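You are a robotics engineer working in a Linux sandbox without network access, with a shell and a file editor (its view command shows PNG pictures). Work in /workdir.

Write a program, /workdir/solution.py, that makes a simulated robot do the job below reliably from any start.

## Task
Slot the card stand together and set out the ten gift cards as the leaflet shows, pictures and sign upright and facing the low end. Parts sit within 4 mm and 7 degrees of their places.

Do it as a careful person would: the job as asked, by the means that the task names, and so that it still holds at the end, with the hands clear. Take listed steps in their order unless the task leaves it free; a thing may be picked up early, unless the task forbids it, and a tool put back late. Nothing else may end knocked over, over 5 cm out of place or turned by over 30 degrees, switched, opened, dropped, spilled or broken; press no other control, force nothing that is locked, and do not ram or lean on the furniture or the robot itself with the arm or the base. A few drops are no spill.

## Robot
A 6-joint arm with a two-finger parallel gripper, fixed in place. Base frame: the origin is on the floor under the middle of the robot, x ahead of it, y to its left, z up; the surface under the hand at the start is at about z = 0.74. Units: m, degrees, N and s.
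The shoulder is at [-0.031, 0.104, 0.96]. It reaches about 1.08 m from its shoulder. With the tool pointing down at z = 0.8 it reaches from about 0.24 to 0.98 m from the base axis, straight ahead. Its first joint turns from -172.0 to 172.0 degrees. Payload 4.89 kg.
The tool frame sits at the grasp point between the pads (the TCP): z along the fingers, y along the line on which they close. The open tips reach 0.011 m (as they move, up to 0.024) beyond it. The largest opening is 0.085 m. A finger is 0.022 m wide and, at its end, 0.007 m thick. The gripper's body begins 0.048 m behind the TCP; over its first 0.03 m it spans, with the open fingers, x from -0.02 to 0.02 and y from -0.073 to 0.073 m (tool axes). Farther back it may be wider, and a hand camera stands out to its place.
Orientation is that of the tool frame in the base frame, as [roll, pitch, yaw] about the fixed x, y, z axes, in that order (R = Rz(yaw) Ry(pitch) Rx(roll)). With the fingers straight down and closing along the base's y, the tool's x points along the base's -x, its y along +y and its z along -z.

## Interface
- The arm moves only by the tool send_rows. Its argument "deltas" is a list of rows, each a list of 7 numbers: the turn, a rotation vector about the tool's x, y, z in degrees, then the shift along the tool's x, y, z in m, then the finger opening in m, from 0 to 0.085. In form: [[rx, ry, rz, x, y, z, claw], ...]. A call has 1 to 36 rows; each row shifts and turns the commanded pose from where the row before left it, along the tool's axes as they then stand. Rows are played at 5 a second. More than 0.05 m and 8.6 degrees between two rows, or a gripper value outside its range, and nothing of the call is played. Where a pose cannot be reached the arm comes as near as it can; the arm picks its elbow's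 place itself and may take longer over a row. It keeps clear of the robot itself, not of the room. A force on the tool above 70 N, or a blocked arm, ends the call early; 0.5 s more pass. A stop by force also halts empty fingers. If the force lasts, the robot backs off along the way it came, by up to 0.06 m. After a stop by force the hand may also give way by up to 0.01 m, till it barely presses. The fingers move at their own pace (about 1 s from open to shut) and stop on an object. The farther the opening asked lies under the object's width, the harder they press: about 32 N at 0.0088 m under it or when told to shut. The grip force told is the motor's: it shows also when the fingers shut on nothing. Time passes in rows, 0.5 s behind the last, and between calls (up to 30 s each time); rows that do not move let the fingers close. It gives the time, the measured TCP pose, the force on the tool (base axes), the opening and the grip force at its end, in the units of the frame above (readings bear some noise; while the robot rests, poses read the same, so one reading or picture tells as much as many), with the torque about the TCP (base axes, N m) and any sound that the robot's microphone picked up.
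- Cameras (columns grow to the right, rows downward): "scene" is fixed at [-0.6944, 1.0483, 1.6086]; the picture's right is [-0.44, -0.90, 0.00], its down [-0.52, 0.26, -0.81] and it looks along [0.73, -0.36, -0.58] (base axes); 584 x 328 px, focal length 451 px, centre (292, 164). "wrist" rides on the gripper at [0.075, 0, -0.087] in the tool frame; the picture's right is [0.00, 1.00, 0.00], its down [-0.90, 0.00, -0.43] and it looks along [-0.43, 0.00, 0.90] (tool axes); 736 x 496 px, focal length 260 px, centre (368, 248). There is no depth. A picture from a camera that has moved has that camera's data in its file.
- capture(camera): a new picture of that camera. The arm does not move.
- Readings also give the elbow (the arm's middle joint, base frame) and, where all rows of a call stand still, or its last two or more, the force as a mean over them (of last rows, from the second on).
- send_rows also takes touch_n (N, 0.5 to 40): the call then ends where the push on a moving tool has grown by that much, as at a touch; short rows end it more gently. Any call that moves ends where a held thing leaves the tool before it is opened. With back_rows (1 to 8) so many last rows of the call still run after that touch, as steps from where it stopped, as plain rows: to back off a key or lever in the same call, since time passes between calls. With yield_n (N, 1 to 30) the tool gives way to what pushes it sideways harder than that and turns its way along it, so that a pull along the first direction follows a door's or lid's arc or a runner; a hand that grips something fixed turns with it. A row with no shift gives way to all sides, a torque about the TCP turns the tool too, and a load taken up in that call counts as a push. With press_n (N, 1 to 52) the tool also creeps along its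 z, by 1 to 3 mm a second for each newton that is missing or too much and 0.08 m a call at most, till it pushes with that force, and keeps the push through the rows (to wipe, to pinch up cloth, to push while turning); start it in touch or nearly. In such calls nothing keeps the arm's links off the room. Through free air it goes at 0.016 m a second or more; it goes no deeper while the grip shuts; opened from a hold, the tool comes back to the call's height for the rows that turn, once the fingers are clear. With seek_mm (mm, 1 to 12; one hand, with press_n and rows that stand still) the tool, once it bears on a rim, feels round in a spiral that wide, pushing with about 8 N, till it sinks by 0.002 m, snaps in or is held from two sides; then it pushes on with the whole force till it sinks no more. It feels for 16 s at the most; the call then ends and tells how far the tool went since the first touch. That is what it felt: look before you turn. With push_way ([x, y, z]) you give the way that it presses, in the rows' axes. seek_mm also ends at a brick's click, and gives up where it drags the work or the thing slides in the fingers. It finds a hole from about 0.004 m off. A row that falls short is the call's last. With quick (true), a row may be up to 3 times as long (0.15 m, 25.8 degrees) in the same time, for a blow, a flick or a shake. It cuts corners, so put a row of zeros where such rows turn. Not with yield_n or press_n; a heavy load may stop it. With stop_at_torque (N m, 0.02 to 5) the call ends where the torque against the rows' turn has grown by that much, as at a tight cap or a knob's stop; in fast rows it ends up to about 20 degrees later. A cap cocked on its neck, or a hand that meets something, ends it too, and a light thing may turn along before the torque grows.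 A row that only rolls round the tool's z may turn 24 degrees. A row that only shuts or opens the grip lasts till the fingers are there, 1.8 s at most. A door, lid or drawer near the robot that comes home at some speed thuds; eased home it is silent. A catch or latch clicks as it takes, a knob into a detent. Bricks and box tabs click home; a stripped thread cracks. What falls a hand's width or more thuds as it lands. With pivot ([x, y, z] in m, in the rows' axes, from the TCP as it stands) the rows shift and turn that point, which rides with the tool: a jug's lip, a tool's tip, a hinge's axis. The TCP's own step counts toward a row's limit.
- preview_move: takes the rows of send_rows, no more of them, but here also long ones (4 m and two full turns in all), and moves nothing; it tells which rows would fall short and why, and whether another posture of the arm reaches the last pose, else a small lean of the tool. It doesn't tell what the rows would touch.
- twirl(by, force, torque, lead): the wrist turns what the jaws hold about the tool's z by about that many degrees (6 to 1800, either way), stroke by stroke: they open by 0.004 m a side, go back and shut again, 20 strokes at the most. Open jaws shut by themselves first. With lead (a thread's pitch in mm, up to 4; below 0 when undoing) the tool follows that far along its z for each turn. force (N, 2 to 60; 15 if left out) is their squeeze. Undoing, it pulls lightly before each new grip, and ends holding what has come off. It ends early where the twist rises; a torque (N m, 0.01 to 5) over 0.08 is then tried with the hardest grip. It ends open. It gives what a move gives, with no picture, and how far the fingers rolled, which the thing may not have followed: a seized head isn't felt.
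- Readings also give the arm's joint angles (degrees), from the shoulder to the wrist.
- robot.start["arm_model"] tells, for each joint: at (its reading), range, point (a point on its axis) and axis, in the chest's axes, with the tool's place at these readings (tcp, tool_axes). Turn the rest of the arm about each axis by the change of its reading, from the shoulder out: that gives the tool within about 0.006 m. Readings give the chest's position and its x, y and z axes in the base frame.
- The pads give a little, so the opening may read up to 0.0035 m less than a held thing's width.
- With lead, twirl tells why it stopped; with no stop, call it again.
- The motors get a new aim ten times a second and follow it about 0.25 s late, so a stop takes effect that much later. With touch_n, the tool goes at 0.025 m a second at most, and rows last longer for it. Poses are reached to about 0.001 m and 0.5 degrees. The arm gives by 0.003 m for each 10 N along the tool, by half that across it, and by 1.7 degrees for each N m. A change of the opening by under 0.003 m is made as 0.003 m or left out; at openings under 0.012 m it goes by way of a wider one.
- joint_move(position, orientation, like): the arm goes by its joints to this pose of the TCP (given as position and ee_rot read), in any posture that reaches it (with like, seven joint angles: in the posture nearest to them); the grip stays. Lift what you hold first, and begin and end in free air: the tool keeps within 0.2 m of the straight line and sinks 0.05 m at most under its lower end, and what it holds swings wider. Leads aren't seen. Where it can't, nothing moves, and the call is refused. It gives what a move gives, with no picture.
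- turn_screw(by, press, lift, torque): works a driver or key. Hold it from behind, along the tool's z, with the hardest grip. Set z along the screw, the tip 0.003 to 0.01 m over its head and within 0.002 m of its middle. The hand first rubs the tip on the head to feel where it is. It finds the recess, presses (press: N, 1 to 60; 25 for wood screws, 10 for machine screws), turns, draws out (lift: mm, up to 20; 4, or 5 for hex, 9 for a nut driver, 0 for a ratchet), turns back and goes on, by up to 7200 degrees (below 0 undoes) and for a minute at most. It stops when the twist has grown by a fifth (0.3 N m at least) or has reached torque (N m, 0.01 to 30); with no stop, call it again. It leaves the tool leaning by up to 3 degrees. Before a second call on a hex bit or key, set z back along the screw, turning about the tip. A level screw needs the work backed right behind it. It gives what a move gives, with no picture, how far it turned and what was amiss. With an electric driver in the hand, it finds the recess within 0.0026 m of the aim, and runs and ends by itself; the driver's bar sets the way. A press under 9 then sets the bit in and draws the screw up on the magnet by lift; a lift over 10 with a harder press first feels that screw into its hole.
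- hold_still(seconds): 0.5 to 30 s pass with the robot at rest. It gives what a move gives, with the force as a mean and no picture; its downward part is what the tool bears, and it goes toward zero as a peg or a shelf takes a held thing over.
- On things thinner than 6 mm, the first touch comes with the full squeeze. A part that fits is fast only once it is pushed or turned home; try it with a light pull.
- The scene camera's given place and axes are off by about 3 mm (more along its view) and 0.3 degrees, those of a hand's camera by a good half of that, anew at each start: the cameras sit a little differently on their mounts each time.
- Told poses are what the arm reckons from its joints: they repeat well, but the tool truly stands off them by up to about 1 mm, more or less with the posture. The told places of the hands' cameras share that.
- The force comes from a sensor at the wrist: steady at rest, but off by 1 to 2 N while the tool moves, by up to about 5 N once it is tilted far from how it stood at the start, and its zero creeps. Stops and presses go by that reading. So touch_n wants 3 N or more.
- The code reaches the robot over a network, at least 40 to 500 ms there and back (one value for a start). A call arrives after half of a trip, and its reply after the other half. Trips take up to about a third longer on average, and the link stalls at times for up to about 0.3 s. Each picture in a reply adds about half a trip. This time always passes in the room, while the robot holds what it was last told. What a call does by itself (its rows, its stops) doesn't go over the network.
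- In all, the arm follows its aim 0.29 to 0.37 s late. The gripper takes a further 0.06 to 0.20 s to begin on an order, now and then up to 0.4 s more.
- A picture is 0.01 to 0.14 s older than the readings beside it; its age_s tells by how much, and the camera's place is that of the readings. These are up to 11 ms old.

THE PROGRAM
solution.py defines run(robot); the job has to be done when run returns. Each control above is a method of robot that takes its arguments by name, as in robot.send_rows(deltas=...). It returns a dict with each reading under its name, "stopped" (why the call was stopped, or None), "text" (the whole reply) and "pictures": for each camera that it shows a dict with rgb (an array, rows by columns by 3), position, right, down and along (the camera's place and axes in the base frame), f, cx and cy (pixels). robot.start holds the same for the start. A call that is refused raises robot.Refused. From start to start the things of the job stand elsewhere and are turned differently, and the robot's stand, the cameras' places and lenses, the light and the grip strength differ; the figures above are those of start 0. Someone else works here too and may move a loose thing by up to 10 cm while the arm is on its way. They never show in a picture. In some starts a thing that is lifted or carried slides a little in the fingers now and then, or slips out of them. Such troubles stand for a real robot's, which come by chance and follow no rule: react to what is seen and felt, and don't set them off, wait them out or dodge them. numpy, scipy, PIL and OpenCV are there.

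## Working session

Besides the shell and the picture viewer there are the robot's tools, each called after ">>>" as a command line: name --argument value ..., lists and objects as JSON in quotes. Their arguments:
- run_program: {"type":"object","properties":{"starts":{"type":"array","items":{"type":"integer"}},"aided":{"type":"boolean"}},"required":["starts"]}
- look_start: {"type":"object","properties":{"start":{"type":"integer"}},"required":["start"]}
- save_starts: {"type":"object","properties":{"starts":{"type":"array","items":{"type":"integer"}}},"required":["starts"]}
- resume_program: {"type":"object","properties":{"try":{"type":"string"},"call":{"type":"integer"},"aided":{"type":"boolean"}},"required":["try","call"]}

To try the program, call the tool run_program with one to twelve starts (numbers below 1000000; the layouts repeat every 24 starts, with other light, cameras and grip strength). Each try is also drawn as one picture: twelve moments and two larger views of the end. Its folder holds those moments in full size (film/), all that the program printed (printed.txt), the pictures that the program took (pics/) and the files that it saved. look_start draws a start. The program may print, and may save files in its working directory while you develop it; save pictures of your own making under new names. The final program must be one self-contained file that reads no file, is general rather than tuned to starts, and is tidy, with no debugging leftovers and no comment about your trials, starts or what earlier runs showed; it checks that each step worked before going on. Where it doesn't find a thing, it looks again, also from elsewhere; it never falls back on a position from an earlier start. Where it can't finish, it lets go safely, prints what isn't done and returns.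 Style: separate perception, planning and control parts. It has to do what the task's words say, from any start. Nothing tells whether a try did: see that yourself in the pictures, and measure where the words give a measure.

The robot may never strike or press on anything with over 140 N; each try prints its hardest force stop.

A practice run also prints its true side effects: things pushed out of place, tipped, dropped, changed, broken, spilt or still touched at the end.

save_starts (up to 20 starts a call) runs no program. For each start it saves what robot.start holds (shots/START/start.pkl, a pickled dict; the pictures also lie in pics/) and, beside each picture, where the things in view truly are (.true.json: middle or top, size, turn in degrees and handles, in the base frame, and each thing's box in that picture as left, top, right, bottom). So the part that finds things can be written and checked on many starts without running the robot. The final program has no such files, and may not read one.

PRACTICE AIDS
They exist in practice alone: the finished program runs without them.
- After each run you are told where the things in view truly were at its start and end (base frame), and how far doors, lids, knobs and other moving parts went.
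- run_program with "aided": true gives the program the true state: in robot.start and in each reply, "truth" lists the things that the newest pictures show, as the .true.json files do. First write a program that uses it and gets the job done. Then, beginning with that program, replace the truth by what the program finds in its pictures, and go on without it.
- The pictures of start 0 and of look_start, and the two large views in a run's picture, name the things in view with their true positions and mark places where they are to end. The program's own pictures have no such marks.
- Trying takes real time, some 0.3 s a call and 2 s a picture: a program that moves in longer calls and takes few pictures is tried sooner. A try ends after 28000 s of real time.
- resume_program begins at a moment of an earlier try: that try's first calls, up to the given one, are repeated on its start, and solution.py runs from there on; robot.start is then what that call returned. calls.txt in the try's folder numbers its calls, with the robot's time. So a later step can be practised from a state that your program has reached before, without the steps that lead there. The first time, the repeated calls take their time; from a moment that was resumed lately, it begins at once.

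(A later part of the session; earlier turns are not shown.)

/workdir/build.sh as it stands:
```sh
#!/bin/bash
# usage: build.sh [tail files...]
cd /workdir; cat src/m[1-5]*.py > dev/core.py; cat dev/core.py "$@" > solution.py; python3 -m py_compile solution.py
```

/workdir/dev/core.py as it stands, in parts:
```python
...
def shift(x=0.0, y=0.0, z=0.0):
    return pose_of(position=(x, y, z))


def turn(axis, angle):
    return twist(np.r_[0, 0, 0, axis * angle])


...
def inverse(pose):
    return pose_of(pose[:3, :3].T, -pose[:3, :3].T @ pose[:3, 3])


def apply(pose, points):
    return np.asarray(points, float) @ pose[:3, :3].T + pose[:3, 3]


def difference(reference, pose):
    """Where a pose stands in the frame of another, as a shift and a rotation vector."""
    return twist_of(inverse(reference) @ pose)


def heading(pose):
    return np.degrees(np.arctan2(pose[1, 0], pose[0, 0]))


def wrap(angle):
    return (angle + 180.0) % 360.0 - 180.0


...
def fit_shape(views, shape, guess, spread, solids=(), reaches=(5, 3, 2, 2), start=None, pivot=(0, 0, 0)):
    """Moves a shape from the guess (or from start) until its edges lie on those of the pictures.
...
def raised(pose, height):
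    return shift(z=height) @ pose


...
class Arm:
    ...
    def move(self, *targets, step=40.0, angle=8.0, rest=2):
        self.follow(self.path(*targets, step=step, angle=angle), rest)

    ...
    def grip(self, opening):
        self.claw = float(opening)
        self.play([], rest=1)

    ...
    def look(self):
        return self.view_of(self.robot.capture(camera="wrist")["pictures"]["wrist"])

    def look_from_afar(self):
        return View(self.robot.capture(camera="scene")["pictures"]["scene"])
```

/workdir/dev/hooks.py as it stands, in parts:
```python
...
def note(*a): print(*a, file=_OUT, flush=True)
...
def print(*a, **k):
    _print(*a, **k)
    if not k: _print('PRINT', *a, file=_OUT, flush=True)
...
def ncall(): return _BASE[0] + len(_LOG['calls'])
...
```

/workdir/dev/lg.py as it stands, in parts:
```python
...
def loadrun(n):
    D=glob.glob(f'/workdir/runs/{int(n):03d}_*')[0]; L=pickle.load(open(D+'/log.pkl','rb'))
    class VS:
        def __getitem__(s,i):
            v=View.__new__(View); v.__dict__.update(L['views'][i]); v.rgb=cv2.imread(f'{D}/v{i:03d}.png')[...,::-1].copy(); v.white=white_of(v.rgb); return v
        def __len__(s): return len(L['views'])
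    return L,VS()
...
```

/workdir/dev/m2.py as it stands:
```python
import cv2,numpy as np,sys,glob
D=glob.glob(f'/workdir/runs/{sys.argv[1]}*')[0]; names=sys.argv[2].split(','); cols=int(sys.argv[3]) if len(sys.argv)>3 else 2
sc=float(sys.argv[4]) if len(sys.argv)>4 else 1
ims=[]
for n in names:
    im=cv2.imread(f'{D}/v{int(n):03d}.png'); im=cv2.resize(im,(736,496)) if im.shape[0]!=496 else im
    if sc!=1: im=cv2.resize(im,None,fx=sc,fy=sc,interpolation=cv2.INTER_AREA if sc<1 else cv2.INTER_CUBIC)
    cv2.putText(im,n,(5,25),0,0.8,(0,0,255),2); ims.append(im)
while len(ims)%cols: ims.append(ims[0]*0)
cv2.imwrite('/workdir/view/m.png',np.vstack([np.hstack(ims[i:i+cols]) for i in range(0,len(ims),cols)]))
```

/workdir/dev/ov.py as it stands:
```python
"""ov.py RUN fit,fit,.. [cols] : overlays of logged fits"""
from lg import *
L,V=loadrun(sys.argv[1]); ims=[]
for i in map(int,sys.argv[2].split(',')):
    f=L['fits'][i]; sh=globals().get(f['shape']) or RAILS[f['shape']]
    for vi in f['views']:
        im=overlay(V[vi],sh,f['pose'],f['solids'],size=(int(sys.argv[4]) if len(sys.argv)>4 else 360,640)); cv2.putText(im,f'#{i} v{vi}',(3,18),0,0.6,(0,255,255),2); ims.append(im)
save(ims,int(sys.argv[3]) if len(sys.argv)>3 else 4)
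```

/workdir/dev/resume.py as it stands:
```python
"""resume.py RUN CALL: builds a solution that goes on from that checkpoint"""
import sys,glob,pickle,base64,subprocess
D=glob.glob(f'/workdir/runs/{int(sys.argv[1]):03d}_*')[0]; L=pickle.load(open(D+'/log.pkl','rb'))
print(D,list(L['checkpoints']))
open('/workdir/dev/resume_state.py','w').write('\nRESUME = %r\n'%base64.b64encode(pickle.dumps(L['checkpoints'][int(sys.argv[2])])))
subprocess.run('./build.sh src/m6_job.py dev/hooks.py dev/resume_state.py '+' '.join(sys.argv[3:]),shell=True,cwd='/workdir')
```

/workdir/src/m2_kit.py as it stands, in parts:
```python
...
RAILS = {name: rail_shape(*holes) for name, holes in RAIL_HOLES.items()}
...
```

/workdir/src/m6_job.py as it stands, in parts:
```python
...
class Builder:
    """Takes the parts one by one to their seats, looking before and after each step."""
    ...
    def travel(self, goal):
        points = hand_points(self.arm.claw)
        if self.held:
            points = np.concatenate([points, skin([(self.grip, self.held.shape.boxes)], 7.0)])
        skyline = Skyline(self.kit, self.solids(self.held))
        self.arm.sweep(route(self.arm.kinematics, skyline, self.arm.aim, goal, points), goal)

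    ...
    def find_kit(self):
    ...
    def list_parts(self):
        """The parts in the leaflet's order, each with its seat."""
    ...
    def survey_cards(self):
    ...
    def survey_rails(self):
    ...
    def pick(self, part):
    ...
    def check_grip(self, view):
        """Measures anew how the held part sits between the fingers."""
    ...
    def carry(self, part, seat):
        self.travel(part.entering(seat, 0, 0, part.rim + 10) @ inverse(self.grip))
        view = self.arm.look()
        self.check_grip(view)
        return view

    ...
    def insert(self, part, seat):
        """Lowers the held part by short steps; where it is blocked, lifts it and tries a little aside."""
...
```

```bash
cd /workdir && echo "### 1"; awk '/== socket rail/{f=1} f' runs/016_start1/notes.txt | grep -v "SIDE\|BOARD" | cut -c1-128; echo "### 3";  grep -v "fit#\|feel\|grasp\|gripped" runs/016_start3/notes.txt | cut -c1-128 | tail -32; tail -5 runs/016_start3/notes.txt | cut -c1-150
```

```text
### 1
== socket rail call 72
      fit#28 socket rail v[19] d=[ 0.05 -0.24  0.44  0.08 -0.06  0.02] sup=0.85 [(204, 240), (9, 9), (0, 0)]
grasp [  0.     0.    11.83 180.     0.     0.  ] 38.0
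gripped 24.1 20.0 [ 0.1  0.1 -0.1]
      fit#29 socket rail v[20] d=[-0.19  0.27 -0.2   0.07 -0.01 -0.12] sup=0.88 [(193, 219), (11, 11), (0, 0)]
      truth-belief [ 1.04 -0.28 -0.56] yaw 179.8 tilt 0 believed 0.3
      fit#30 socket rail v[21] d=[ 0.04 -0.01 -0.06 -0.01 -0.05  0.04] sup=0.72 [(157, 218), (11, 11), (0, 0)]
      truth-belief [-0.6   0.22  0.22] yaw -179.8 tilt 8 believed 7.9
   feel 82 [ 0.4   1.63  9.71  0.28  0.08 -0.23] aim [0.02 0.79 5.26] F [-0.39 -0.29  8.3 ] T [ 0.04  0.04 -0.07]
   feel 83 [0.66 1.04 6.66 0.18 0.12 0.07] aim [0.02 0.69 4.96] F [-0.13  1.27  4.2 ] T [0.04 0.11 0.09]
   feel 84 [ 0.53  2.07  6.72  0.28  0.06 -0.33] aim [0.51 0.28 1.96] F [-0.39 -0.71  8.3 ] T [ 0.02  0.02 -0.1 ]
   feel 85 [-0.33  1.52  6.71  0.38  0.1  -0.03] aim [-0.49  0.28  1.97] F [-0.12  1.13  5.9 ] T [0.01 0.06 0.03]
   feel 86 [ 1.3   1.71  6.57  0.38  0.08 -0.23] aim [1.01 0.28 1.96] F [ 0.03 -0.28  8.3 ] T [ 0.05  0.08 -0.05]
   feel 87 [-0.82  1.46  6.82  0.38  0.09 -0.13] aim [-0.99  0.28  1.87] F [0.67 0.49 8.3 ] T [0.05 0.13 0.02]
   feel 88 [ 0.38  1.24  6.74  0.38  0.09 -0.13] aim [0.21 0.28 2.06] F [0.17 0.56 6.5 ] T [0.02 0.08 0.05]
   feel 89 [-0.28  0.91  2.84  0.08 -0.19  0.01] aim [-0.29  0.28  2.07] F [0.36 1.77 2.  ] T [0.11 0.06 0.1 ]
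   feel 90 [ 0.08  0.97  2.64  0.18 -0.21 -0.09] aim [-0.29  0.08  0.57] F [0.08 3.18 4.1 ] T [ 0.12 -0.01  0.05]
   feel 91 [ 1.    1.44  2.27  0.28 -0.22 -0.19] aim [ 0.8  -0.32 -2.04] F [-0.54  1.69  6.7 ] T [-0.02 -0.06 -0.09]
   feel 92 [-0.23  1.51  2.26  0.28 -0.11 -0.1 ] aim [-0.7  -0.32 -2.43] F [-0.19  1.91  6.2 ] T [-0.06  0.04 -0.06]
   feel 93 [ 2.03  1.64  2.13  0.28 -0.11 -0.1 ] aim [ 1.5  -0.32 -2.44] F [-0.68  1.84  6.8 ] T [-0.02  0.04 -0.05]
   feel 94 [-1.22  1.49  2.07  0.28 -0.11 -0.1 ] aim [-1.51 -0.32 -2.53] F [0.31 1.55 8.4 ] T [-0.09  0.13 -0.02]
   feel 95 [ 2.37  1.57  2.14  0.28 -0.01 -0.12] aim [ 1.99 -0.32 -2.64] F [-0.61  1.2   8.6 ] T [-0.06  0.04 -0.04]
   feel 96 [-2.02  1.26  2.    0.28 -0.01 -0.12] aim [-2.01 -0.33 -2.53] F [-0.33  2.05  6.3 ] T [ 0.03  0.07 -0.05]
      fit#34 socket rail v[22] d=[-0.18  0.58  2.57  0.1   0.83 -0.03] sup=0.90 [(214, 238), (10, 10), (0, 0)]
released socket rail [-0.18  0.58  2.57  0.11  1.05 -0.03] False
      truth-belief [-0.36 -0.28  0.02] yaw -179.9 tilt 1 believed 0.8
== socket rail call 100
      fit#35 socket rail v[23] d=[0.08 0.34 0.05 0.   0.66 0.01] sup=0.86 [(207, 240), (9, 9), (0, 0)]
grasp [  0.     0.    11.83 180.     0.     0.  ] 38.0
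gripped 24.1 19.3 [0.1 0.  0.1]
      fit#36 socket rail v[24] d=[-0.91  0.31 -0.05 -0.    0.24  0.02] sup=0.86 [(185, 215), (11, 11), (0, 0)]
      truth-belief [-1.03 -0.17 -0.02] yaw -179.9 tilt 1 believed 0.9
      fit#37 socket rail v[25] d=[-0.03 -0.01 -0.05  0.   -0.    0.01] sup=0.73 [(157, 215), (11, 11), (0, 0)]
      truth-belief [-0.06 -0.25 -0.29] yaw -180.0 tilt 8 believed 8.0
   feel 110 [-0.07  1.2   6.81  0.08  0.19  0.47] aim [0.03 0.76 5.24] F [-0.34  1.49  4.  ] T [0.03 0.1  0.19]
   feel 111 [0.08 1.84 7.02 0.28 0.14 0.07] aim [-0.05  0.26  2.04] F [-0.04  1.49  8.3 ] T [-0.09  0.08  0.01]
   feel 112 [1.   1.42 6.67 0.18 0.15 0.17] aim [0.45 0.36 2.34] F [0.31 1.7  6.6 ] T [-0.08  0.16  0.05]
   feel 113 [-0.28  0.62  3.35 -0.02  0.1   0.48] aim [-0.55  0.26  1.94] F [0.43 2.26 2.6 ] T [-0.02  0.09  0.22]
   feel 114 [0.98 1.33 3.05 0.18 0.17 0.27] aim [ 0.97 -0.14 -1.35] F [0.45 1.28 6.6 ] T [-0.04  0.18  0.08]
   feel 115 [-0.69  1.33  3.06  0.18  0.05  0.19] aim [-1.02 -0.24 -1.67] F [0.32 1.7  8.6 ] T [-0.1   0.06  0.11]
   feel 116 [0.51 1.41 3.04 0.18 0.05 0.19] aim [ 0.28 -0.24 -1.66] F [0.39 0.64 8.1 ] T [0.02 0.09 0.04]
   feel 117 [-0.06  1.4   3.04  0.18  0.05  0.19] aim [-0.22 -0.24 -1.66] F [0.17 1.56 8.5 ] T [-0.06  0.08  0.03]
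   feel 118 [1.21 1.39 2.94 0.18 0.05 0.19] aim [ 0.78 -0.24 -1.65] F [0.32 1.28 8.1 ] T [-0.04  0.08  0.04]
   feel 119 [-0.13  1.32  2.95  0.18  0.05  0.19] aim [-0.72 -0.24 -1.76] F [-0.11  1.28  9.  ] T [-0.06  0.04  0.05]
   feel 120 [2.06 1.25 2.95 0.18 0.07 0.29] aim [ 1.48 -0.24 -1.75] F [0.11 1.77 8.8 ] T [-0.12  0.02  0.11]
   feel 121 [-1.26  1.16  2.88  0.18  0.05  0.19] aim [-1.52 -0.24 -1.77] F [0.1  1.63 8.6 ] T [-0.07  0.03  0.08]
   feel 122 [2.49 1.24 2.85 0.18 0.05 0.19] aim [ 1.98 -0.24 -1.85] F [0.32 0.85 8.8 ] T [0.   0.06 0.05]
   feel 123 [-1.54  1.32  2.96  0.18  0.05  0.19] aim [-2.02 -0.24 -1.87] F [0.53 1.77 8.5 ] T [-0.11  0.04  0.06]
      fit#41 socket rail v[26] d=[-0.07 -1.22  3.02  0.03  1.58  1.39] sup=0.94 [(222, 235), (9, 9), (0, 0)]
released socket rail [-0.05 -1.22  3.02  0.01  1.83  1.39] False
      truth-belief [-1.02  0.19  0.29] yaw 179.7 tilt 2 believed 1.6
== socket rail call 127
      fit#42 socket rail v[27] d=[ 0.09 -0.02  0.34  0.01  0.87  0.02] sup=0.84 [(202, 240), (9, 9), (0, 0)]
grasp [  0.     0.    11.83 180.     0.     0.  ] 38.0
gripped 24.1 19.5 [ 0.   0.1 -0.1]
      fit#43 socket rail v[28] d=[-0.76  0.25  0.46 -0.    0.47  0.05] sup=0.73 [(181, 216), (8, 11), (0, 0)]
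      truth-belief [-0.92 -0.52 -0.61] yaw 179.7 tilt 2 believed 1.3
      fit#44 socket rail v[29] d=[-0.26 -0.02 -0.24 -0.    0.19  0.02] sup=0.73 [(157, 216), (11, 11), (0, 0)]
      truth-belief [-0.22  0.1  -0.01] yaw -179.9 tilt 8 believed 7.8
   feel 137 [ 0.13  1.15  5.63 -0.07 -0.15 -0.13] aim [0.02 0.76 5.23] F [-0.21  1.06  0.7 ] T [-0.02  0.12 -0.04]
   feel 138 [ 0.34  1.48  5.08  0.13 -0.15 -0.13] aim [0.03 0.56 3.73] F [-0.7   2.55  2.4 ] T [ 0.07  0.04 -0.02]
   feel 139 [-0.32  2.18  4.18  0.33 -0.03 -0.04] aim [-0.04  0.16  1.33] F [-0.41  3.96  4.8 ] T [ 0.07  0.13 -0.  ]
   feel 140 [ 0.45  2.18  2.16  0.33  0.26 -0.08] aim [-0.01 -0.04 -0.47] F [-0.69  4.39  5.2 ] T [0.04 0.08 0.04]
   feel 141 [ 0.95  2.11  2.07  0.43  0.26 -0.08] aim [ 0.51 -0.34 -2.47] F [-0.53  3.97  9.1 ] T [0.15 0.16 0.01]
   feel 142 [-0.51  1.82  0.19  0.33 -0.23 -0.01] aim [-0.49 -0.34 -2.58] F [-0.55  4.39  5.7 ] T [ 0.08 -0.16 -0.01]
      fit#48 socket rail v[30] d=[ 0.13  1.55 -0.01  0.05 -0.21 -0.08] sup=0.89 [(212, 237), (9, 9), (0, 0)]
released socket rail [ 0.13  1.55 -0.01 -0.01  0.04 -0.08] True
      truth-belief [-0.71 -0.05  0.37] yaw -179.8 tilt 0 believed 0.2
== four slot rail call 146
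      fit#49 four slot rail v[31] d=[-0.43  0.1  -0.05 -0.16 -0.03 -0.03] sup=0.77 [(203, 264), (8, 8), (0, 0)]
grasp [  0.     0.    16.83 180.     0.     0.  ] 38.0
gripped 24.1 19.5 [0.2 0.2 0.2]
      fit#50 four slot rail v[32] d=[-0.45  0.31 -0.02 -0.09  0.08 -0.14] sup=0.83 [(190, 229), (9, 9), (0, 0)]
      truth-belief [-0.33  0.85  0.73] yaw -0.1 tilt 0 believed 0.2
      fit#51 four slot rail v[33] d=[ 0.13 -0.15  0.18  0.03 -0.15  0.01] sup=0.79 [(182, 229), (9, 9), (0, 0)]
      truth-belief [-0.85 -0.36  0.86] yaw 0.2 tilt 8 believed 7.9
   feel 158 [ 0.53  0.79  4.92 -0.06 -0.07 -0.01] aim [-0.04  0.72  5.22] F [0.35 0.36 0.4 ] T [-0.06  0.06  0.  ]
   feel 159 [ 0.17  0.79  4.41 -0.06 -0.07 -0.01] aim [-0.05  0.52  3.72] F [0.08 0.07 2.  ] T [-0.02  0.01 -0.02]
   feel 160 [ 0.17  0.79  4.41 -0.06 -0.07 -0.01] aim [0.04 0.23 1.32] F [ 0.17 -0.55  7.1 ] T [-0.11  0.02 -0.03]
   feel 161 [ 0.17  1.71  4.19  0.24 -0.09 -0.11] aim [ 0.04 -0.07 -0.28] F [-0.6   1.08 10.2 ] T [-0.04 -0.06 -0.04]
   feel 162 [ 0.67  1.71  3.89  0.14 -0.09 -0.11] aim [ 0.54 -0.07 -0.48] F [ 0.6   0.73 10.1 ] T [-0.05  0.05 -0.01]
   feel 163 [-0.17  0.37  2.26  0.04  0.11 -0.14] aim [-0.46 -0.07 -0.78] F [0.17 0.44 7.  ] T [-0.22  0.06 -0.04]
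   feel 164 [ 1.3   0.89  1.98  0.24  0.13 -0.04] aim [ 1.03 -0.37 -2.38] F [-0.61  1.5   8.1 ] T [-0.01 -0.04  0.01]
   feel 165 [-0.76  0.4  -0.07  0.04 -0.09 -0.11] aim [-0.97 -0.37 -2.68] F [0.45 0.01 7.5 ] T [-0.16 -0.   -0.02]
      fit#55 four slot rail v[34] d=[-0.18 -0.56 -0.15 -0.02  0.01  0.02] sup=0.76 [(198, 262), (8, 8), (0, 0)]
released four slot rail [-0.18 -0.56 -0.15 -0.12  0.22  0.02] True
      truth-belief [-0.85  0.1   0.92] yaw 0.1 tilt 0 believed 0.0
== three slot rail call 169
      fit#56 three slot rail v[35] d=[-0.36 -0.09  0.3  -0.11 -0.21  0.01] sup=0.83 [(197, 238), (9, 9), (0, 0)]
grasp [  0.     0.    18.33 180.     0.     0.  ] 38.0
gripped 24.1 19.9 [-0.5  0.   0.4]
      fit#57 three slot rail v[36] d=[-0.41  0.14  0.1  -0.06  0.02  0.  ] sup=0.86 [(187, 218), (11, 11), (0, 0)]
      truth-belief [-0.18  1.14 -0.06] yaw 0.1 tilt 0 believed 0.4
   CALL 177 stopped: stopped in row 12: the held thing left the tool; the commanded pose is now the measured one ['heard: thud']
PRINT the arm was stopped: stopped in row 12: the held thing left the tool; the commanded pose is now the measured one
PRINT STOP the arm was stopped: stopped in row 12: the held thing left the tool; the commanded pose is now the measured one
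PRINT calls 179 views 39 real 817
### 3
released black card [ 0.3   0.42 -0.21 -1.65 -0.07 -0.54] True
      truth-belief [ 0.25 -0.26  0.91] yaw 0.5 tilt 1 believed 1.7
== white card call 152
      truth-belief [1.   0.06 0.63] yaw -0.2 tilt 6 believed 6.2
      truth-belief [0.44 0.27 0.92] yaw -0.2 tilt 2 believed 1.8
released white card [ 0.5   0.21  0.01 -1.85  0.14  0.29] True
      truth-belief [ 0.77  0.26 -0.52] yaw -0.3 tilt 2 believed 1.9
== blue card call 174
      truth-belief [0.75 0.67 0.65] yaw -0.3 tilt 6 believed 6.2
      truth-belief [0.9  0.07 0.61] yaw -0.3 tilt 2 believed 2.0
released blue card [ 0.46  0.04  0.1  -2.28 -0.01  0.24] True
      truth-belief [0.28 0.35 0.77] yaw -0.4 tilt 2 believed 2.3
== purple card call 195
      truth-belief [0.33 0.61 1.1 ] yaw -0.2 tilt 6 believed 6.2
      truth-belief [0.82 0.51 0.9 ] yaw -0.2 tilt 2 believed 1.8
released purple card [-0.03  0.19  0.23 -2.34 -0.01  0.22] True
      truth-belief [ 1.18 -0.11  0.84] yaw -0.3 tilt 2 believed 2.3
== orange card call 216
      truth-belief [1.84 0.61 0.89] yaw -0.1 tilt 6 believed 6.0
      truth-belief [1.56 0.09 0.69] yaw -0.0 tilt 2 believed 2.1
released orange card [-268.75 -193.38  -65.3    -3.31   -0.07   -0.13] False
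      truth-belief [1.2  0.72 0.52] yaw 0.0 tilt 3 believed 3.3
== orange card call 241
      truth-belief [0.04 0.27 0.67] yaw -0.3 tilt 3 believed 3.4
      truth-belief [0.22 0.54 0.67] yaw -0.2 tilt 2 believed 1.8
released orange card [-0.21  0.29  0.16 -2.34 -0.13  0.15] True
      truth-belief [ 0.43 -0.12  0.95] yaw -0.2 tilt 2 believed 2.3
== teal card call 262
   CALL 270 stopped: stopped in row 10: the force on the tool changed by as much as was asked; the commanded pose now lies on th
PRINT the fingers met something at the teal card
PRINT STOP the fingers met something at the teal card
PRINT calls 273 views 66 real 653
grasp [  0.     0.   101.03 180.     0.     0.  ] 20.2
   CALL 270 stopped: stopped in row 10: the force on the tool changed by as much as was asked; the commanded pose now lies on the row's line, as far a
PRINT the fingers met something at the teal card
PRINT STOP the fingers met something at the teal card
PRINT calls 273 views 66 real 653
```

```bash
cd /workdir && awk '/== teal card/{f=1} f' runs/016_start3/notes.txt | cut -c1-150; awk '/== left side/{f=1} /== socket rail/{f=0} f' runs/016_start1/notes.txt | grep -v "fit#"| cut -c1-140; sed -i 's/D=glob.glob(f.\/workdir\/runs\/{sys.argv\[1\]}\*.)/D=glob.glob(f"\/workdir\/runs\/{sys.argv[1]}*")/' dev/m2.py; python3 dev/m2.py 016_start3 61,62,63,64 2 0.8
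```

```text
== teal card call 262
      fit#85 CARD v[61] d=[ 0.82  0.32 -0.01  7.4   0.26 -0.24] sup=0.55 [(14, 24), (1, 1), (26, 47)]
      fit#86 CARD v[62] d=[-0.54 -0.08 -0.01 -6.33 -0.06 -0.13] sup=0.79 [(37, 38), (2, 2), (45, 57)]
      fit#87 CARD v[63] d=[-0.3  -0.14  0.03  6.2  -0.09 -0.18] sup=0.53 [(15, 24), (1, 1), (25, 47)]
grasp [  0.     0.   101.03 180.     0.     0.  ] 20.2
   CALL 270 stopped: stopped in row 10: the force on the tool changed by as much as was asked; the commanded pose now lies on the row's line, as far a
PRINT the fingers met something at the teal card
PRINT STOP the fingers met something at the teal card
PRINT calls 273 views 66 real 653
== left side call 14
grasp [ -3.    -0.    60.15   0.   180.     0.  ] 24.0
gripped 6.1000000000000005 18.9 [-0.8 -1.3  1.2]
      truth-belief [-0.87 -0.8   0.33] yaw -89.9 tilt 0 believed 0.3
      truth-belief [-0.07 -0.3   0.18] yaw -90.8 tilt 0 believed 0.7
   feel 24 [ 0.02 -0.05  8.76  0.02 -0.06 -0.22] aim [ 0.04 -0.02  6.01] F [-0.78 -0.35  5.9 ] T [0.02 0.09 0.02]
   feel 25 [-0.55 -0.19  8.66  0.02 -0.06 -0.22] aim [-0.66 -0.01  6.31] F [-0.5  -0.07  3.5 ] T [ 0.03 -0.01 -0.01]
   feel 26 [ 0.69 -0.68  8.76  0.02  0.04 -0.22] aim [ 0.03 -0.72  6.21] F [-1.13 -0.42  3.6 ] T [0.08 0.04 0.  ]
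   feel 27 [ 0.59  1.29  7.26  0.22 -0.06 -0.12] aim [0.05 0.68 6.3 ] F [-0.28  1.41  1.4 ] T [ 0.06 -0.06  0.06]
   feel 28 [ 0.09  1.26  6.26  0.12 -0.06 -0.12] aim [-0.05  0.67  3.8 ] F [-2.9   0.07  5.2 ] T [ 0.1  -0.04  0.1 ]
   feel 29 [ 0.34  0.61  6.77  0.31 -0.16 -0.22] aim [ 0.74 -0.04  3.81] F [-3.46  0.92  5.7 ] T [ 0.22 -0.04  0.  ]
   feel 30 [-0.12 -0.23  8.36  0.12 -0.06 -0.22] aim [-0.67 -0.72  4.31] F [-1.91 -0.21  7.7 ] T [ 0.06  0.04 -0.03]
   feel 31 [-0.19  1.12  6.06  0.12 -0.06 -0.12] aim [-0.65  0.69  5.9 ] F [-0.21 -0.21  0.7 ] T [ 0.12 -0.08  0.07]
   feel 32 [-0.33  1.02  5.46  0.02 -0.06 -0.02] aim [-0.75  0.67  3.4 ] F [-1.77 -0.35  3.7 ] T [ 0.11 -0.08  0.07]
   feel 33 [ 0.84  0.68  5.57  0.31 -0.16 -0.22] aim [ 0.73 -0.75  3.01] F [-3.04  1.35  5.  ] T [ 0.21 -0.07  0.02]
   feel 34 [ 0.69  0.51  5.37  0.01 -0.16 -0.22] aim [0.65 0.65 3.1 ] F [-1.84 -0.42  3.5 ] T [ 0.06 -0.05  0.04]
   feel 35 [-1.18  0.56  3.96  0.12 -0.06 -0.12] aim [-1.36 -0.02  2.91] F [-0.78  0.64  1.5 ] T [ 0.04 -0.07  0.08]
   feel 36 [-1.39  0.48  3.56  0.12 -0.06 -0.12] aim [-1.36 -0.04  0.41] F [-1.91  0.21  5.7 ] T [ 0.05 -0.04  0.07]
   feel 37 [-0.82 -0.16  4.26  0.32 -0.06 -0.12] aim [ 0.02 -1.35  1.02] F [-4.95  1.84  5.9 ] T [ 0.18 -0.03  0.02]
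   feel 38 [-0.12  1.12  4.36 -0.08 -0.06 -0.12] aim [-0.04  1.35  1.8 ] F [-2.05 -1.48  4.6 ] T [ 0.02 -0.19  0.05]
   feel 39 [ 1.86  0.62  4.66  0.12 -0.06 -0.22] aim [1.44 0.03 1.91] F [-2.12  0.28  4.4 ] T [ 0.05 -0.15  0.02]
   feel 40 [-1.03 -0.15  3.76  0.32  0.14 -0.12] aim [-1.37 -0.73  2.21] F [-0.28  1.98  4.1 ] T [0.17 0.04 0.06]
   feel 41 [-1.11  0.6   3.65  0.02  0.14 -0.12] aim [-1.45  0.67  1.3 ] F [-0.07 -0.21  4.3 ] T [0.05 0.11 0.06]
   feel 42 [-0.47 -0.23  4.36  0.32 -0.06 -0.12] aim [-0.68 -1.44  1.12] F [-3.46  2.62  5.2 ] T [ 0.09 -0.04  0.02]
   feel 43 [-0.86  1.06  4.26 -0.08  0.04 -0.12] aim [-0.74  1.36  1.9 ] F [-0.99 -1.27  4.  ] T [0.   0.   0.04]
   feel 44 [ 1.12 -0.06  4.57  0.41 -0.17 -0.22] aim [ 0.72 -1.36  1.72] F [-3.39  1.7   5.6 ] T [ 0.28 -0.09  0.04]
   feel 45 [ 0.73  0.98  4.86 -0.08 -0.06 -0.12] aim [0.66 1.44 2.1 ] F [-1.42 -1.13  6.1 ] T [-0.02  0.12  0.05]
   feel 46 [ 2.08  0.01  4.77  0.42 -0.07 -0.22] aim [ 1.43 -0.66  2.31] F [0.28 2.4  3.3 ] T [ 0.23 -0.1   0.  ]
   feel 47 [ 1.65  0.73  4.76  0.02 -0.06 -0.22] aim [1.35 0.74 2.3 ] F [-1.49 -1.06  5.3 ] T [0.13 0.16 0.04]
released left side [ 0.78 -0.49  0.12  0.06  0.17 -0.98] True
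      truth-belief [-0.62  0.57  5.57] yaw -90.1 tilt 4 believed 0.2
== right side call 51
grasp [ -3.    -0.    60.15   0.   180.     0.  ] 24.0
gripped 6.1000000000000005 19.2 [-0.7 -0.7  0.2]
      truth-belief [0.59 0.26 0.38] yaw -90.4 tilt 0 believed 0.0
      truth-belief [-0.48  0.87  0.33] yaw -90.4 tilt 0 believed 0.4
   feel 61 [ 0.09 -0.03  6.1   0.1   0.03  0.11] aim [ 0.02 -0.02  6.04] F [-0.42 -0.71 -0.7 ] T [ 0.09 -0.08 -0.03]
   feel 62 [-0.05  0.11  3.9   0.1   0.03  0.11] aim [ 0.   -0.01  3.54] F [-0.21 -0.92 -0.2 ] T [ 0.1  -0.08  0.01]
   feel 63 [-0.12  0.04  1.2   0.1   0.03  0.11] aim [-0.02 -0.01  1.04] F [-0.14  0.14  0.2 ] T [-0.06 -0.04 -0.01]
   feel 64 [-0.05  0.11  0.1   0.1   0.03  0.11] aim [-0.04 -0.   -1.46] F [ 0.14 -0.14  2.6 ] T [-0.01 -0.01 -0.01]
released right side [ 0.53 -0.39  0.17 -0.04 -0.01 -0.14] True
      truth-belief [-1.06  0.87  0.44] yaw -89.8 tilt 0 believed 0.0
inspect left side [ 3.45  0.21  5.33  0.2  -4.37 -0.55] 0.9042553191489362 False
inspect right side [ 0.37 -0.53 -0.05 -0.45  0.02 -0.32] 0.875 True
```

View /workdir/view/m.png

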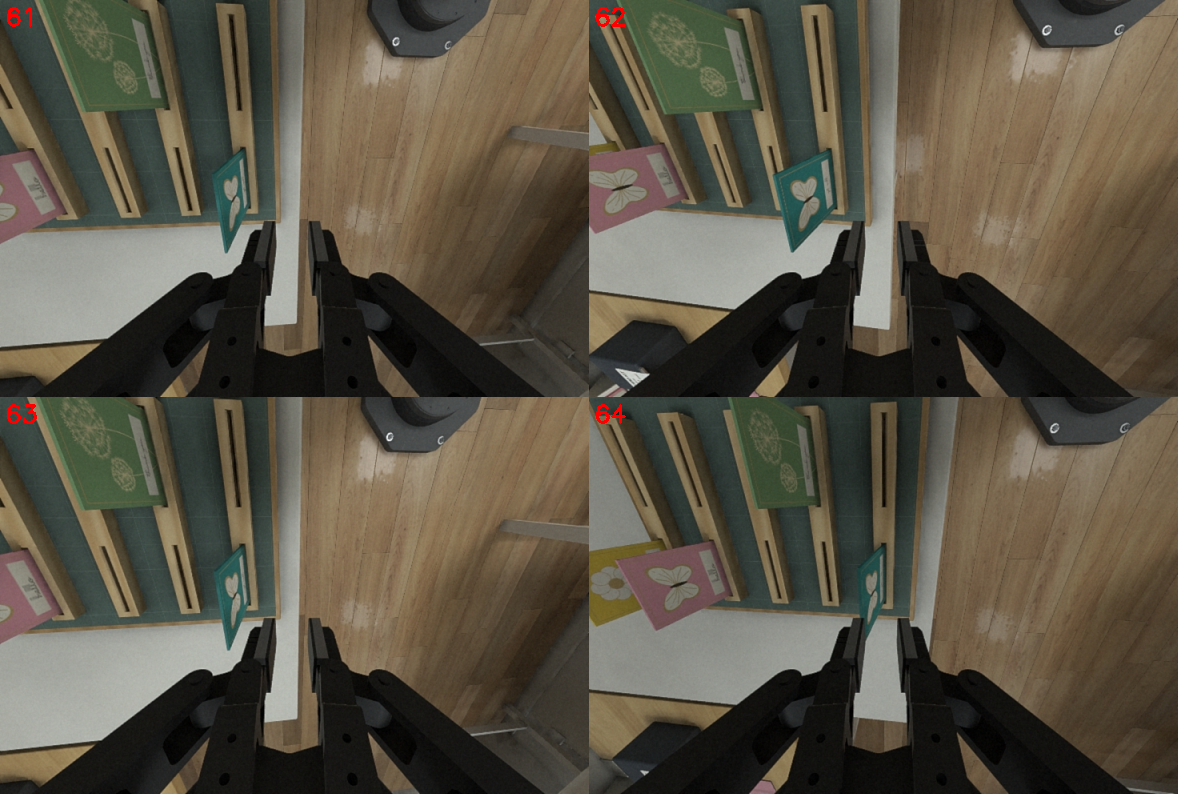

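```bash
cd /workdir && for s in 0 1 2 3; do echo "## $s"; awk '/== left side/{f=1} /== socket rail/{f=0} f' runs/016_start$s/notes.txt | grep "fit#"| cut -c7-120 | head -11; done
sed -i "s|D=glob.glob(f'/workdir/runs/{int(n):03d}_\*')\[0\]|D=glob.glob('/workdir/runs/%03d_%s'%(int(str(n).split('.')[0]),'start'+str(n).split('.')[1] if '.' in str(n) else '*'))[0]|" dev/lg.py
sed -i "s|D=glob.glob(f'/workdir/runs/{int(sys.argv\[1\]):03d}_\*')\[0\]|n=sys.argv[1]; D=glob.glob('/workdir/runs/%03d_%s'%(int(n.split('.')[0]),'start'+n.split('.')[1] if '.' in n else '*'))[0]|" dev/resume.py
cd dev; python3 ov.py 16.1 16,17,21,22 4 300
```

```text
## 0
fit#15 SIDE v[9] d=[-0.28  0.6   0.14 -0.18 -0.16 -0.1 ] sup=0.75 [(43, 54), (18, 24), (50, 52)]
fit#16 SIDE v[10] d=[-0.07 -0.    0.23 -0.21  0.17  0.09] sup=0.85 [(34, 40), (20, 20), (28, 28)]
fit#17 SIDE v[11] d=[ 0.2  -0.08  0.1   0.01 -0.42 -0.07] sup=0.93 [(37, 40), (23, 23), (27, 28)]
fit#18 BOARD v[11] d=[ 0.12  0.29  0.24  0.06 -0.02 -0.01] sup=0.96 [(198, 198), (107, 111), (0, 0)]
fit#19 SIDE v[12] d=[ 0.14  0.22  0.05 -0.15 -0.13 -0.23] sup=0.83 [(52, 54), (20, 24), (52, 52)]
fit#20 SIDE v[13] d=[-0.18 -0.34  0.27  0.07  0.18 -0.02] sup=0.79 [(47, 54), (19, 24), (51, 52)]
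fit#21 SIDE v[14] d=[ 0.45  0.19  0.04  0.13 -0.17  0.16] sup=0.78 [(33, 38), (18, 23), (28, 28)]
fit#22 SIDE v[15] d=[ 0.14 -0.03 -0.01 -0.05 -0.37  0.09] sup=0.74 [(37, 40), (17, 23), (26, 28)]
fit#23 BOARD v[15] d=[-0.02 -0.54 -0.24  0.03 -0.    0.03] sup=0.96 [(179, 187), (73, 73), (0, 0)]
fit#24 SIDE v[16] d=[ 0.26 -0.08  0.18  0.1  -0.07 -0.15] sup=0.81 [(43, 53), (22, 24), (51, 52)]
fit#25 BOARD v[17, 18] d=[ 0.07 -0.1  -0.19  0.02 -0.   -0.02] sup=0.89 [(161, 161), (142, 160), (0, 0)]
## 1
fit#15 SIDE v[9] d=[-0.19  0.55  0.16 -0.21 -0.16 -0.11] sup=0.71 [(51, 55), (17, 24), (48, 52)]
fit#16 SIDE v[10] d=[-0.54 -0.18  0.26 -0.15  0.21  0.13] sup=0.87 [(39, 40), (20, 23), (26, 28)]
fit#17 SIDE v[11] d=[ 0.    0.91 -0.    0.56 -0.31  0.69] sup=0.81 [(50, 62), (19, 20), (25, 28)]
fit#18 BOARD v[11] d=[-0.23  0.14  0.18 -0.04 -0.11 -0.04] sup=0.99 [(196, 197), (121, 121), (0, 0)]
fit#19 SIDE v[12] d=[ 0.78 -0.49  0.12  0.06  0.17 -0.98] sup=0.17 [(54, 70), (4, 24), (71, 71)]
fit#20 SIDE v[13] d=[ 0.71 -0.31  0.05 -0.09  0.11  0.02] sup=0.62 [(46, 57), (15, 24), (50, 52)]
fit#21 SIDE v[14] d=[ 0.7  -0.01 -0.03  0.1  -0.26  0.13] sup=0.83 [(42, 44), (19, 23), (28, 28)]
fit#22 SIDE v[15] d=[ 0.16 -0.17  0.13 -0.2  -0.12  0.07] sup=0.78 [(34, 40), (18, 23), (27, 28)]
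fit#23 BOARD v[15] d=[ 0.56  0.27 -0.33 -0.02  0.03 -0.16] sup=0.95 [(179, 189), (72, 72), (0, 0)]
fit#24 SIDE v[16] d=[ 0.53 -0.39  0.17 -0.04 -0.01 -0.14] sup=0.88 [(49, 54), (21, 24), (52, 52)]
fit#25 BOARD v[17, 18] d=[ 0.19  0.07  0.29 -0.   -0.09 -0.01] sup=0.95 [(161, 161), (164, 172), (0, 0)]
## 2
fit#15 SIDE v[9] d=[ 0.13  0.69  0.22  0.43 -0.14  0.15] sup=0.90 [(46, 51), (22, 24), (50, 52)]
fit#16 SIDE v[10] d=[-0.42 -0.34  0.19  0.01  0.14  0.03] sup=0.95 [(38, 38), (19, 20), (28, 28)]
fit#17 SIDE v[11] d=[ 0.08 -0.01 -0.13  0.07 -0.35 -0.14] sup=0.87 [(33, 38), (18, 20), (28, 28)]
fit#18 BOARD v[11] d=[ 0.03 -0.24 -0.03  0.02 -0.07  0.02] sup=1.00 [(194, 194), (116, 116), (0, 0)]
fit#19 SIDE v[12] d=[-0.28  0.17  0.3  -0.03  0.03 -0.09] sup=0.79 [(48, 51), (19, 24), (52, 52)]
fit#20 SIDE v[13] d=[-0.39 -1.13 -0.09  0.07  0.11  0.02] sup=0.82 [(51, 62), (21, 22), (58, 68)]
fit#21 SIDE v[14] d=[-0.4  -0.06  0.15  0.23  0.32 -0.11] sup=0.75 [(42, 42), (15, 20), (28, 28)]
fit#22 SIDE v[15] d=[ 0.08  0.56  0.04  0.45 -0.39  0.36] sup=0.76 [(47, 59), (16, 21), (27, 28)]
fit#23 BOARD v[15] d=[-0.26  0.62  0.05  0.02  0.11 -0.01] sup=0.94 [(177, 188), (74, 74), (0, 0)]
fit#24 SIDE v[16] d=[-0.35 -0.2   0.32 -0.11 -0.07 -0.59] sup=0.92 [(52, 54), (22, 24), (52, 52)]
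fit#25 BOARD v[17, 18] d=[-0.06 -0.58  0.06 -0.01 -0.01 -0.01] sup=0.96 [(167, 168), (174, 182), (0, 0)]
## 3
fit#15 SIDE v[9] d=[-0.29  0.22  0.11 -0.06 -0.21 -0.02] sup=0.83 [(52, 56), (20, 24), (52, 52)]
fit#16 SIDE v[10] d=[0.45 0.02 0.25 0.17 0.11 0.09] sup=0.95 [(37, 38), (21, 22), (28, 28)]
fit#17 SIDE v[11] d=[ 0.06 -0.16  0.09 -0.15 -0.33 -0.07] sup=0.91 [(38, 38), (20, 22), (27, 28)]
fit#18 BOARD v[11] d=[ 0.23  0.25  0.02 -0.06  0.07  0.03] sup=0.95 [(200, 200), (109, 115), (0, 0)]
fit#19 SIDE v[12] d=[ 0.24  0.23  0.29  0.06  0.11 -0.14] sup=0.91 [(53, 58), (23, 24), (52, 52)]
fit#20 SIDE v[13] d=[-0.06 -0.82  0.19  0.36  0.02 -0.03] sup=0.83 [(54, 63), (20, 24), (52, 53)]
fit#21 SIDE v[14] d=[-0.21  0.01  0.05  0.2  -0.06  0.05] sup=0.68 [(40, 40), (15, 22), (27, 28)]
fit#22 SIDE v[15] d=[ 0.09 -0.22  0.22 -0.16  0.21 -0.07] sup=0.80 [(40, 40), (16, 20), (28, 28)]
fit#23 BOARD v[15] d=[-0.01 -0.36  0.24  0.02  0.09 -0.01] sup=0.95 [(185, 194), (71, 71), (0, 0)]
fit#24 SIDE v[16] d=[-0.07 -0.15  0.34 -0.   -0.02 -0.45] sup=0.91 [(52, 57), (23, 24), (50, 52)]
fit#25 BOARD v[17, 18] d=[ 0.11  0.07 -0.01 -0.01  0.01  0.02] sup=0.91 [(145, 160), (159, 170), (0, 0)]
```

View /workdir/view/a.png

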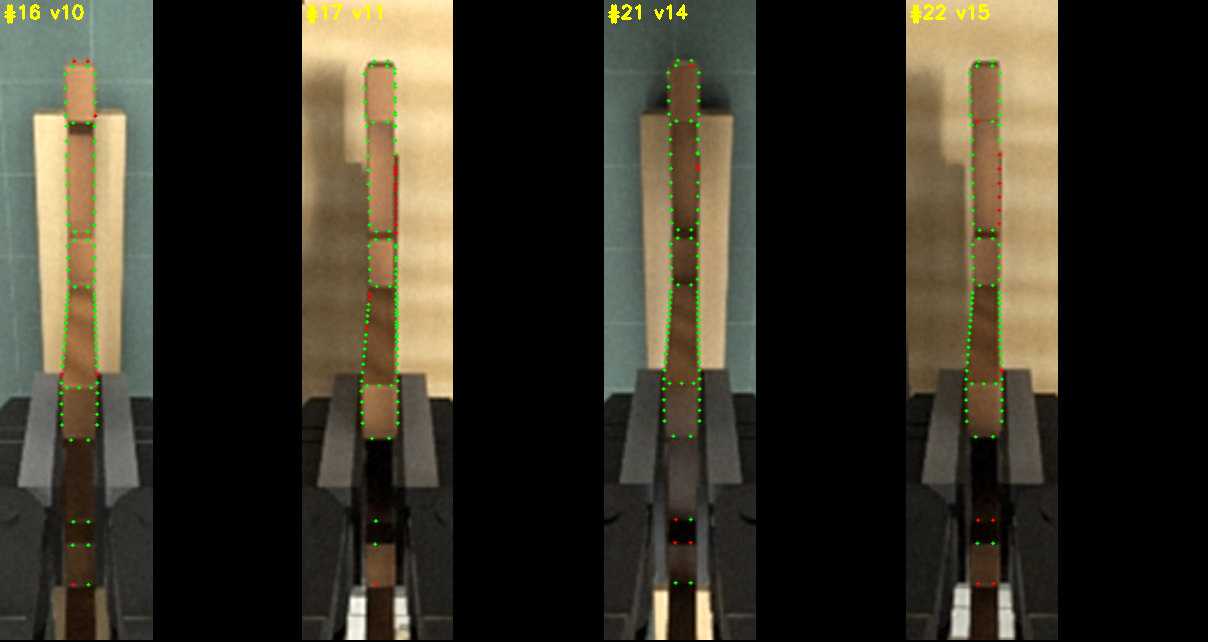

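```bash
cd /workdir/dev && cat > t_drop.py <<'E'
from lg import *
for run in ('16.2','16.1'):
    L,V=loadrun(run); kit=list(L['checkpoints'].values())[0]['kit']
    i=[k for k,c in enumerate(L['calls']) if 'held thing left' in (c[2].get('stopped') or '')][0]
    for k in range(i-3,i+1):
        n,a,o=L['calls'][k]
        if 'position' in o: print(run,k+1,n,len(a.get('deltas',[])),'t',o['clock'],apply(inverse(kit),np.array(o['position'])*1000),o['ee_rot'],o['grip_width'],o['grip_force'],o['wrist_force'])
    print(np.array(a['deltas'])[:14]*[1,1,1,1000,1000,1000,1000]); print(o['text'][:300])
L,V=loadrun('16.0')
for j in (43,44):
    f=L['fits'][j]; v=V[f['views'][0]]; g=L['fits'][43]; g0=inverse(V[g['views'][0]].tool)@g['pose']
    r=fit_shape([v],RAILS[f['shape']],v.tool@g0,(5,.2,5,.1,3,.1),f['solids'],reaches=(9,7,5,3,2,2))
    print(difference(v.tool@g0,r.pose),r.support,r.groups)
E
python3 t_drop.py; cd ..; python3 - <<'E'
import cv2,numpy as np
ims=[cv2.imread(f'/workdir/runs/016_start2/v0{i}.png') for i in (21,22)]+[cv2.imread(f'/workdir/runs/016_start1/v0{i}.png') for i in (37,38)]
ims=[cv2.resize(i,(640,420)) for i in ims]
cv2.imwrite('/workdir/view/m.png',np.vstack([np.hstack(ims[:2]),np.hstack(ims[2:])]))
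E
```

```text
16.2 56 send_rows 1 t 126.2 [200.31 -58.31  20.8 ] [-179.9, 0.0, -135.3] 0.0239 28.3 [0.0, 1.0, 0.7]
16.2 57 send_rows 6 t 128.3 [199.82 -58.53  40.3 ] [-179.9, 0.0, -135.3] 0.0239 28.4 [-0.6, 0.7, -0.9]
16.2 59 send_rows 23 t 131.3 [154.45 -33.05 144.43] [-178.4, 0.0, -114.8] 0.0 21.2 [0.2, 0.9, 0.4]
[[  0.     0.     0.     0.     0.     0.     0.  ]
 [  0.     0.     0.     0.     0.     0.     0.  ]
 [  0.3   -0.02  -3.38  -4.1    7.5  -20.     0.  ]
 [  0.31  -0.04  -3.37  -4.6    7.2  -20.     0.  ]
 [  0.3   -0.05  -3.38  -5.     6.7  -20.1    0.  ]
 [  0.31  -0.07  -3.37  -5.5    6.4  -20.1    0.  ]
 [  0.3   -0.09  -3.38  -5.7    5.9  -20.1    0.  ]
 [  0.5   -0.19  -5.62 -10.3    9.7   -7.     0.  ]
 [  0.6   -0.29  -6.75 -13.5   10.7   -0.5    0.  ]
 [  0.6   -0.36  -6.74 -14.6    9.    -0.5    0.  ]
 [  0.59  -0.43  -6.74 -15.6    7.2   -0.6    0.  ]
 [  0.59  -0.51  -6.74 -16.3    5.3   -0.5    0.  ]
 [  0.59  -0.57  -6.73 -16.9    3.3   -0.3    0.  ]
 [  0.59  -0.64  -6.72 -17.1    1.4   -0.3    0.  ]]
clock: 131.3
position: [0.4487, 0.4846, 0.9114]
ee_rot: [-178.4, 0.0, -114.8]
wrist_force: [0.2, 0.9, 0.4]
torque: [-0.1, 0.02, -0.02]
grip_width: 0.0
grip_force: 21.2
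joint angles: [39.4, 23.2, 0.0, 97.3, 121.2, 91.5, -25.8]
elbow: [0.1849, 0.1112, 1.3509]
joints allow a turn about the tool's z of:
16.1 174 send_rows 1 t 468.2 [256.11 -59.91  26.85] [179.8, -0.6, 44.9] 0.0241 19.9 [-0.5, 0.0, 0.4]
16.1 175 send_rows 6 t 470.2 [256.05 -59.56  46.75] [179.8, -0.6, 44.9] 0.0241 19.8 [0.2, 0.2, -1.5]
16.1 177 send_rows 36 t 473.5 [217.92 -56.28 163.56] [-179.1, -0.2, 85.3] 0.0 16.1 [-0.3, -0.7, -0.1]
[[  0.     0.     0.     0.     0.     0.     0.  ]
 [  0.     0.     0.     0.     0.     0.     0.  ]
 [  0.13   0.01  -3.61   0.3   -3.4  -15.9    0.  ]
 [  0.13   0.    -3.62   0.6   -3.4  -15.8    0.  ]
 [  0.13  -0.    -3.61   0.7   -3.4  -15.9    0.  ]
 [  0.12  -0.02  -3.61   1.    -3.4  -15.8    0.  ]
 [  0.13  -0.02  -3.62   1.2   -3.3  -15.8    0.  ]
 [  0.13  -0.02  -3.61   1.4   -3.3  -15.9    0.  ]
 [  0.13  -0.03  -3.61   1.6   -3.2  -15.8    0.  ]
 [  0.22  -0.07  -6.02   2.8   -5.1   -5.4    0.  ]
 [  0.26  -0.11  -7.23   4.    -5.6    0.     0.  ]
 [  0.26  -0.14  -7.22   4.7   -5.     0.1    0.  ]
 [  0.27  -0.17  -7.23   5.2   -4.4    0.1    0.  ]
 [  0.26  -0.19  -7.22   5.8   -3.7    0.1    0.  ]]
clock: 473.5
position: [0.5144, 0.4594, 0.9303]
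ee_rot: [-179.1, -0.2, 85.3]
wrist_force: [-0.3, -0.7, -0.1]
torque: [0.09, -0.02, 0.0]
grip_width: 0.0
grip_force: 16.1
joint angles: [33.1, 25.3, 0.0, 90.6, 115.2, 89.3, 127.7]
elbow: [0.208, 0.1049, 1.344]
joints allow a turn about the tool's z of: 
[-0.    0.   -0.06  0.   -0.02 -0.  ] 0.9953271028037384 [(213, 214), (11, 11), (0, 0)]
[ 0.01  0.04 -2.67  0.    0.02  0.1 ] 0.908675799086758 [(199, 219), (11, 11), (0, 0)]
```

View /workdir/view/m.png

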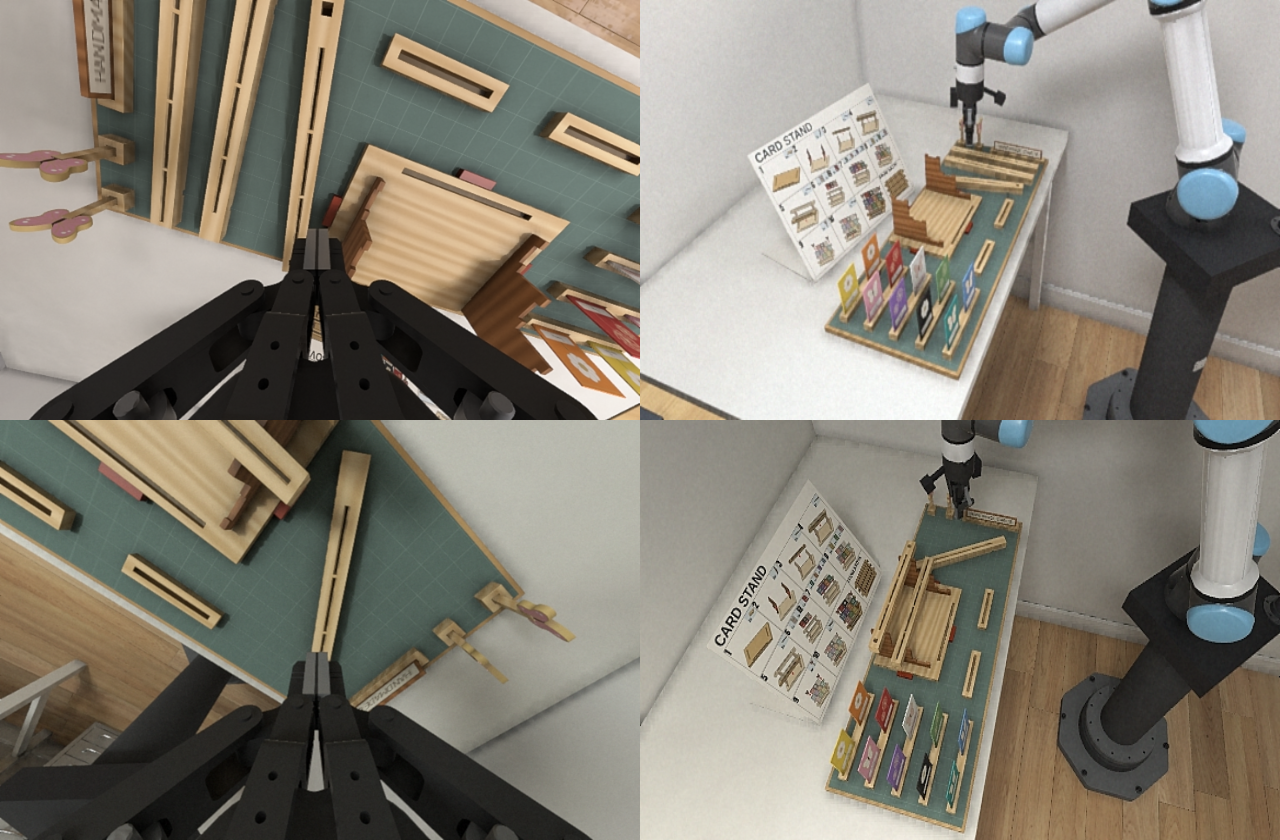

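```bash
cd /workdir && cat > dev/tail_slips.py <<'E'

def _build(self):
    self.find_kit(); self.list_parts(); self.survey_cards(); self.survey_rails()
    order = self.parts[:2] + self.parts[15:] + self.parts[5:11]
    for part in order:
        note(f'== {part.name} call {ncall()}')
        home = shift(*part.pose[:3, 3]) @ turn(Z, heading(part.pose))
        part.seat = lambda home=home: home
        part.aside = 75.0 if part.aside else 0.0
        try:
            self.pick(part)
            home = shift(*part.pose[:3, 3]) @ turn(Z, heading(part.pose)) @ shift(z=-part.rim - 10)
            away = self.kit @ shift(0, -40, 60) @ turn(Z, wrap(heading(home) - heading(self.kit)))
            self.travel(away @ inverse(self.grip))
            self.check_grip(self.arm.look())
            self.carry(part, home)
            part.offsets = part.offsets[:5]
            self.insert(part, home)
            self.arm.grip(part.width + 8); self.held = None
            self.arm.move(self.arm.aim @ self.grip @ shift(z=part.hover) @ inverse(self.grip), step=8)
            part.pose = home
        except Setback as e:
            print(part.name, e); self.arm.look(); self.arm.look_from_afar(); self.held = None
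            self.arm.move(raised(self.arm.aim, 40))
            part.pose = home
Builder.build = _build
_cg = Builder.check_grip
def _cg2(self, view):
    g = self.grip; _cg(self, view); self.grip = g
Builder.check_grip = _cg2
E
./build.sh src/m6_job.py dev/hooks.py dev/tail_slips.py
```

```text
(no output)
```

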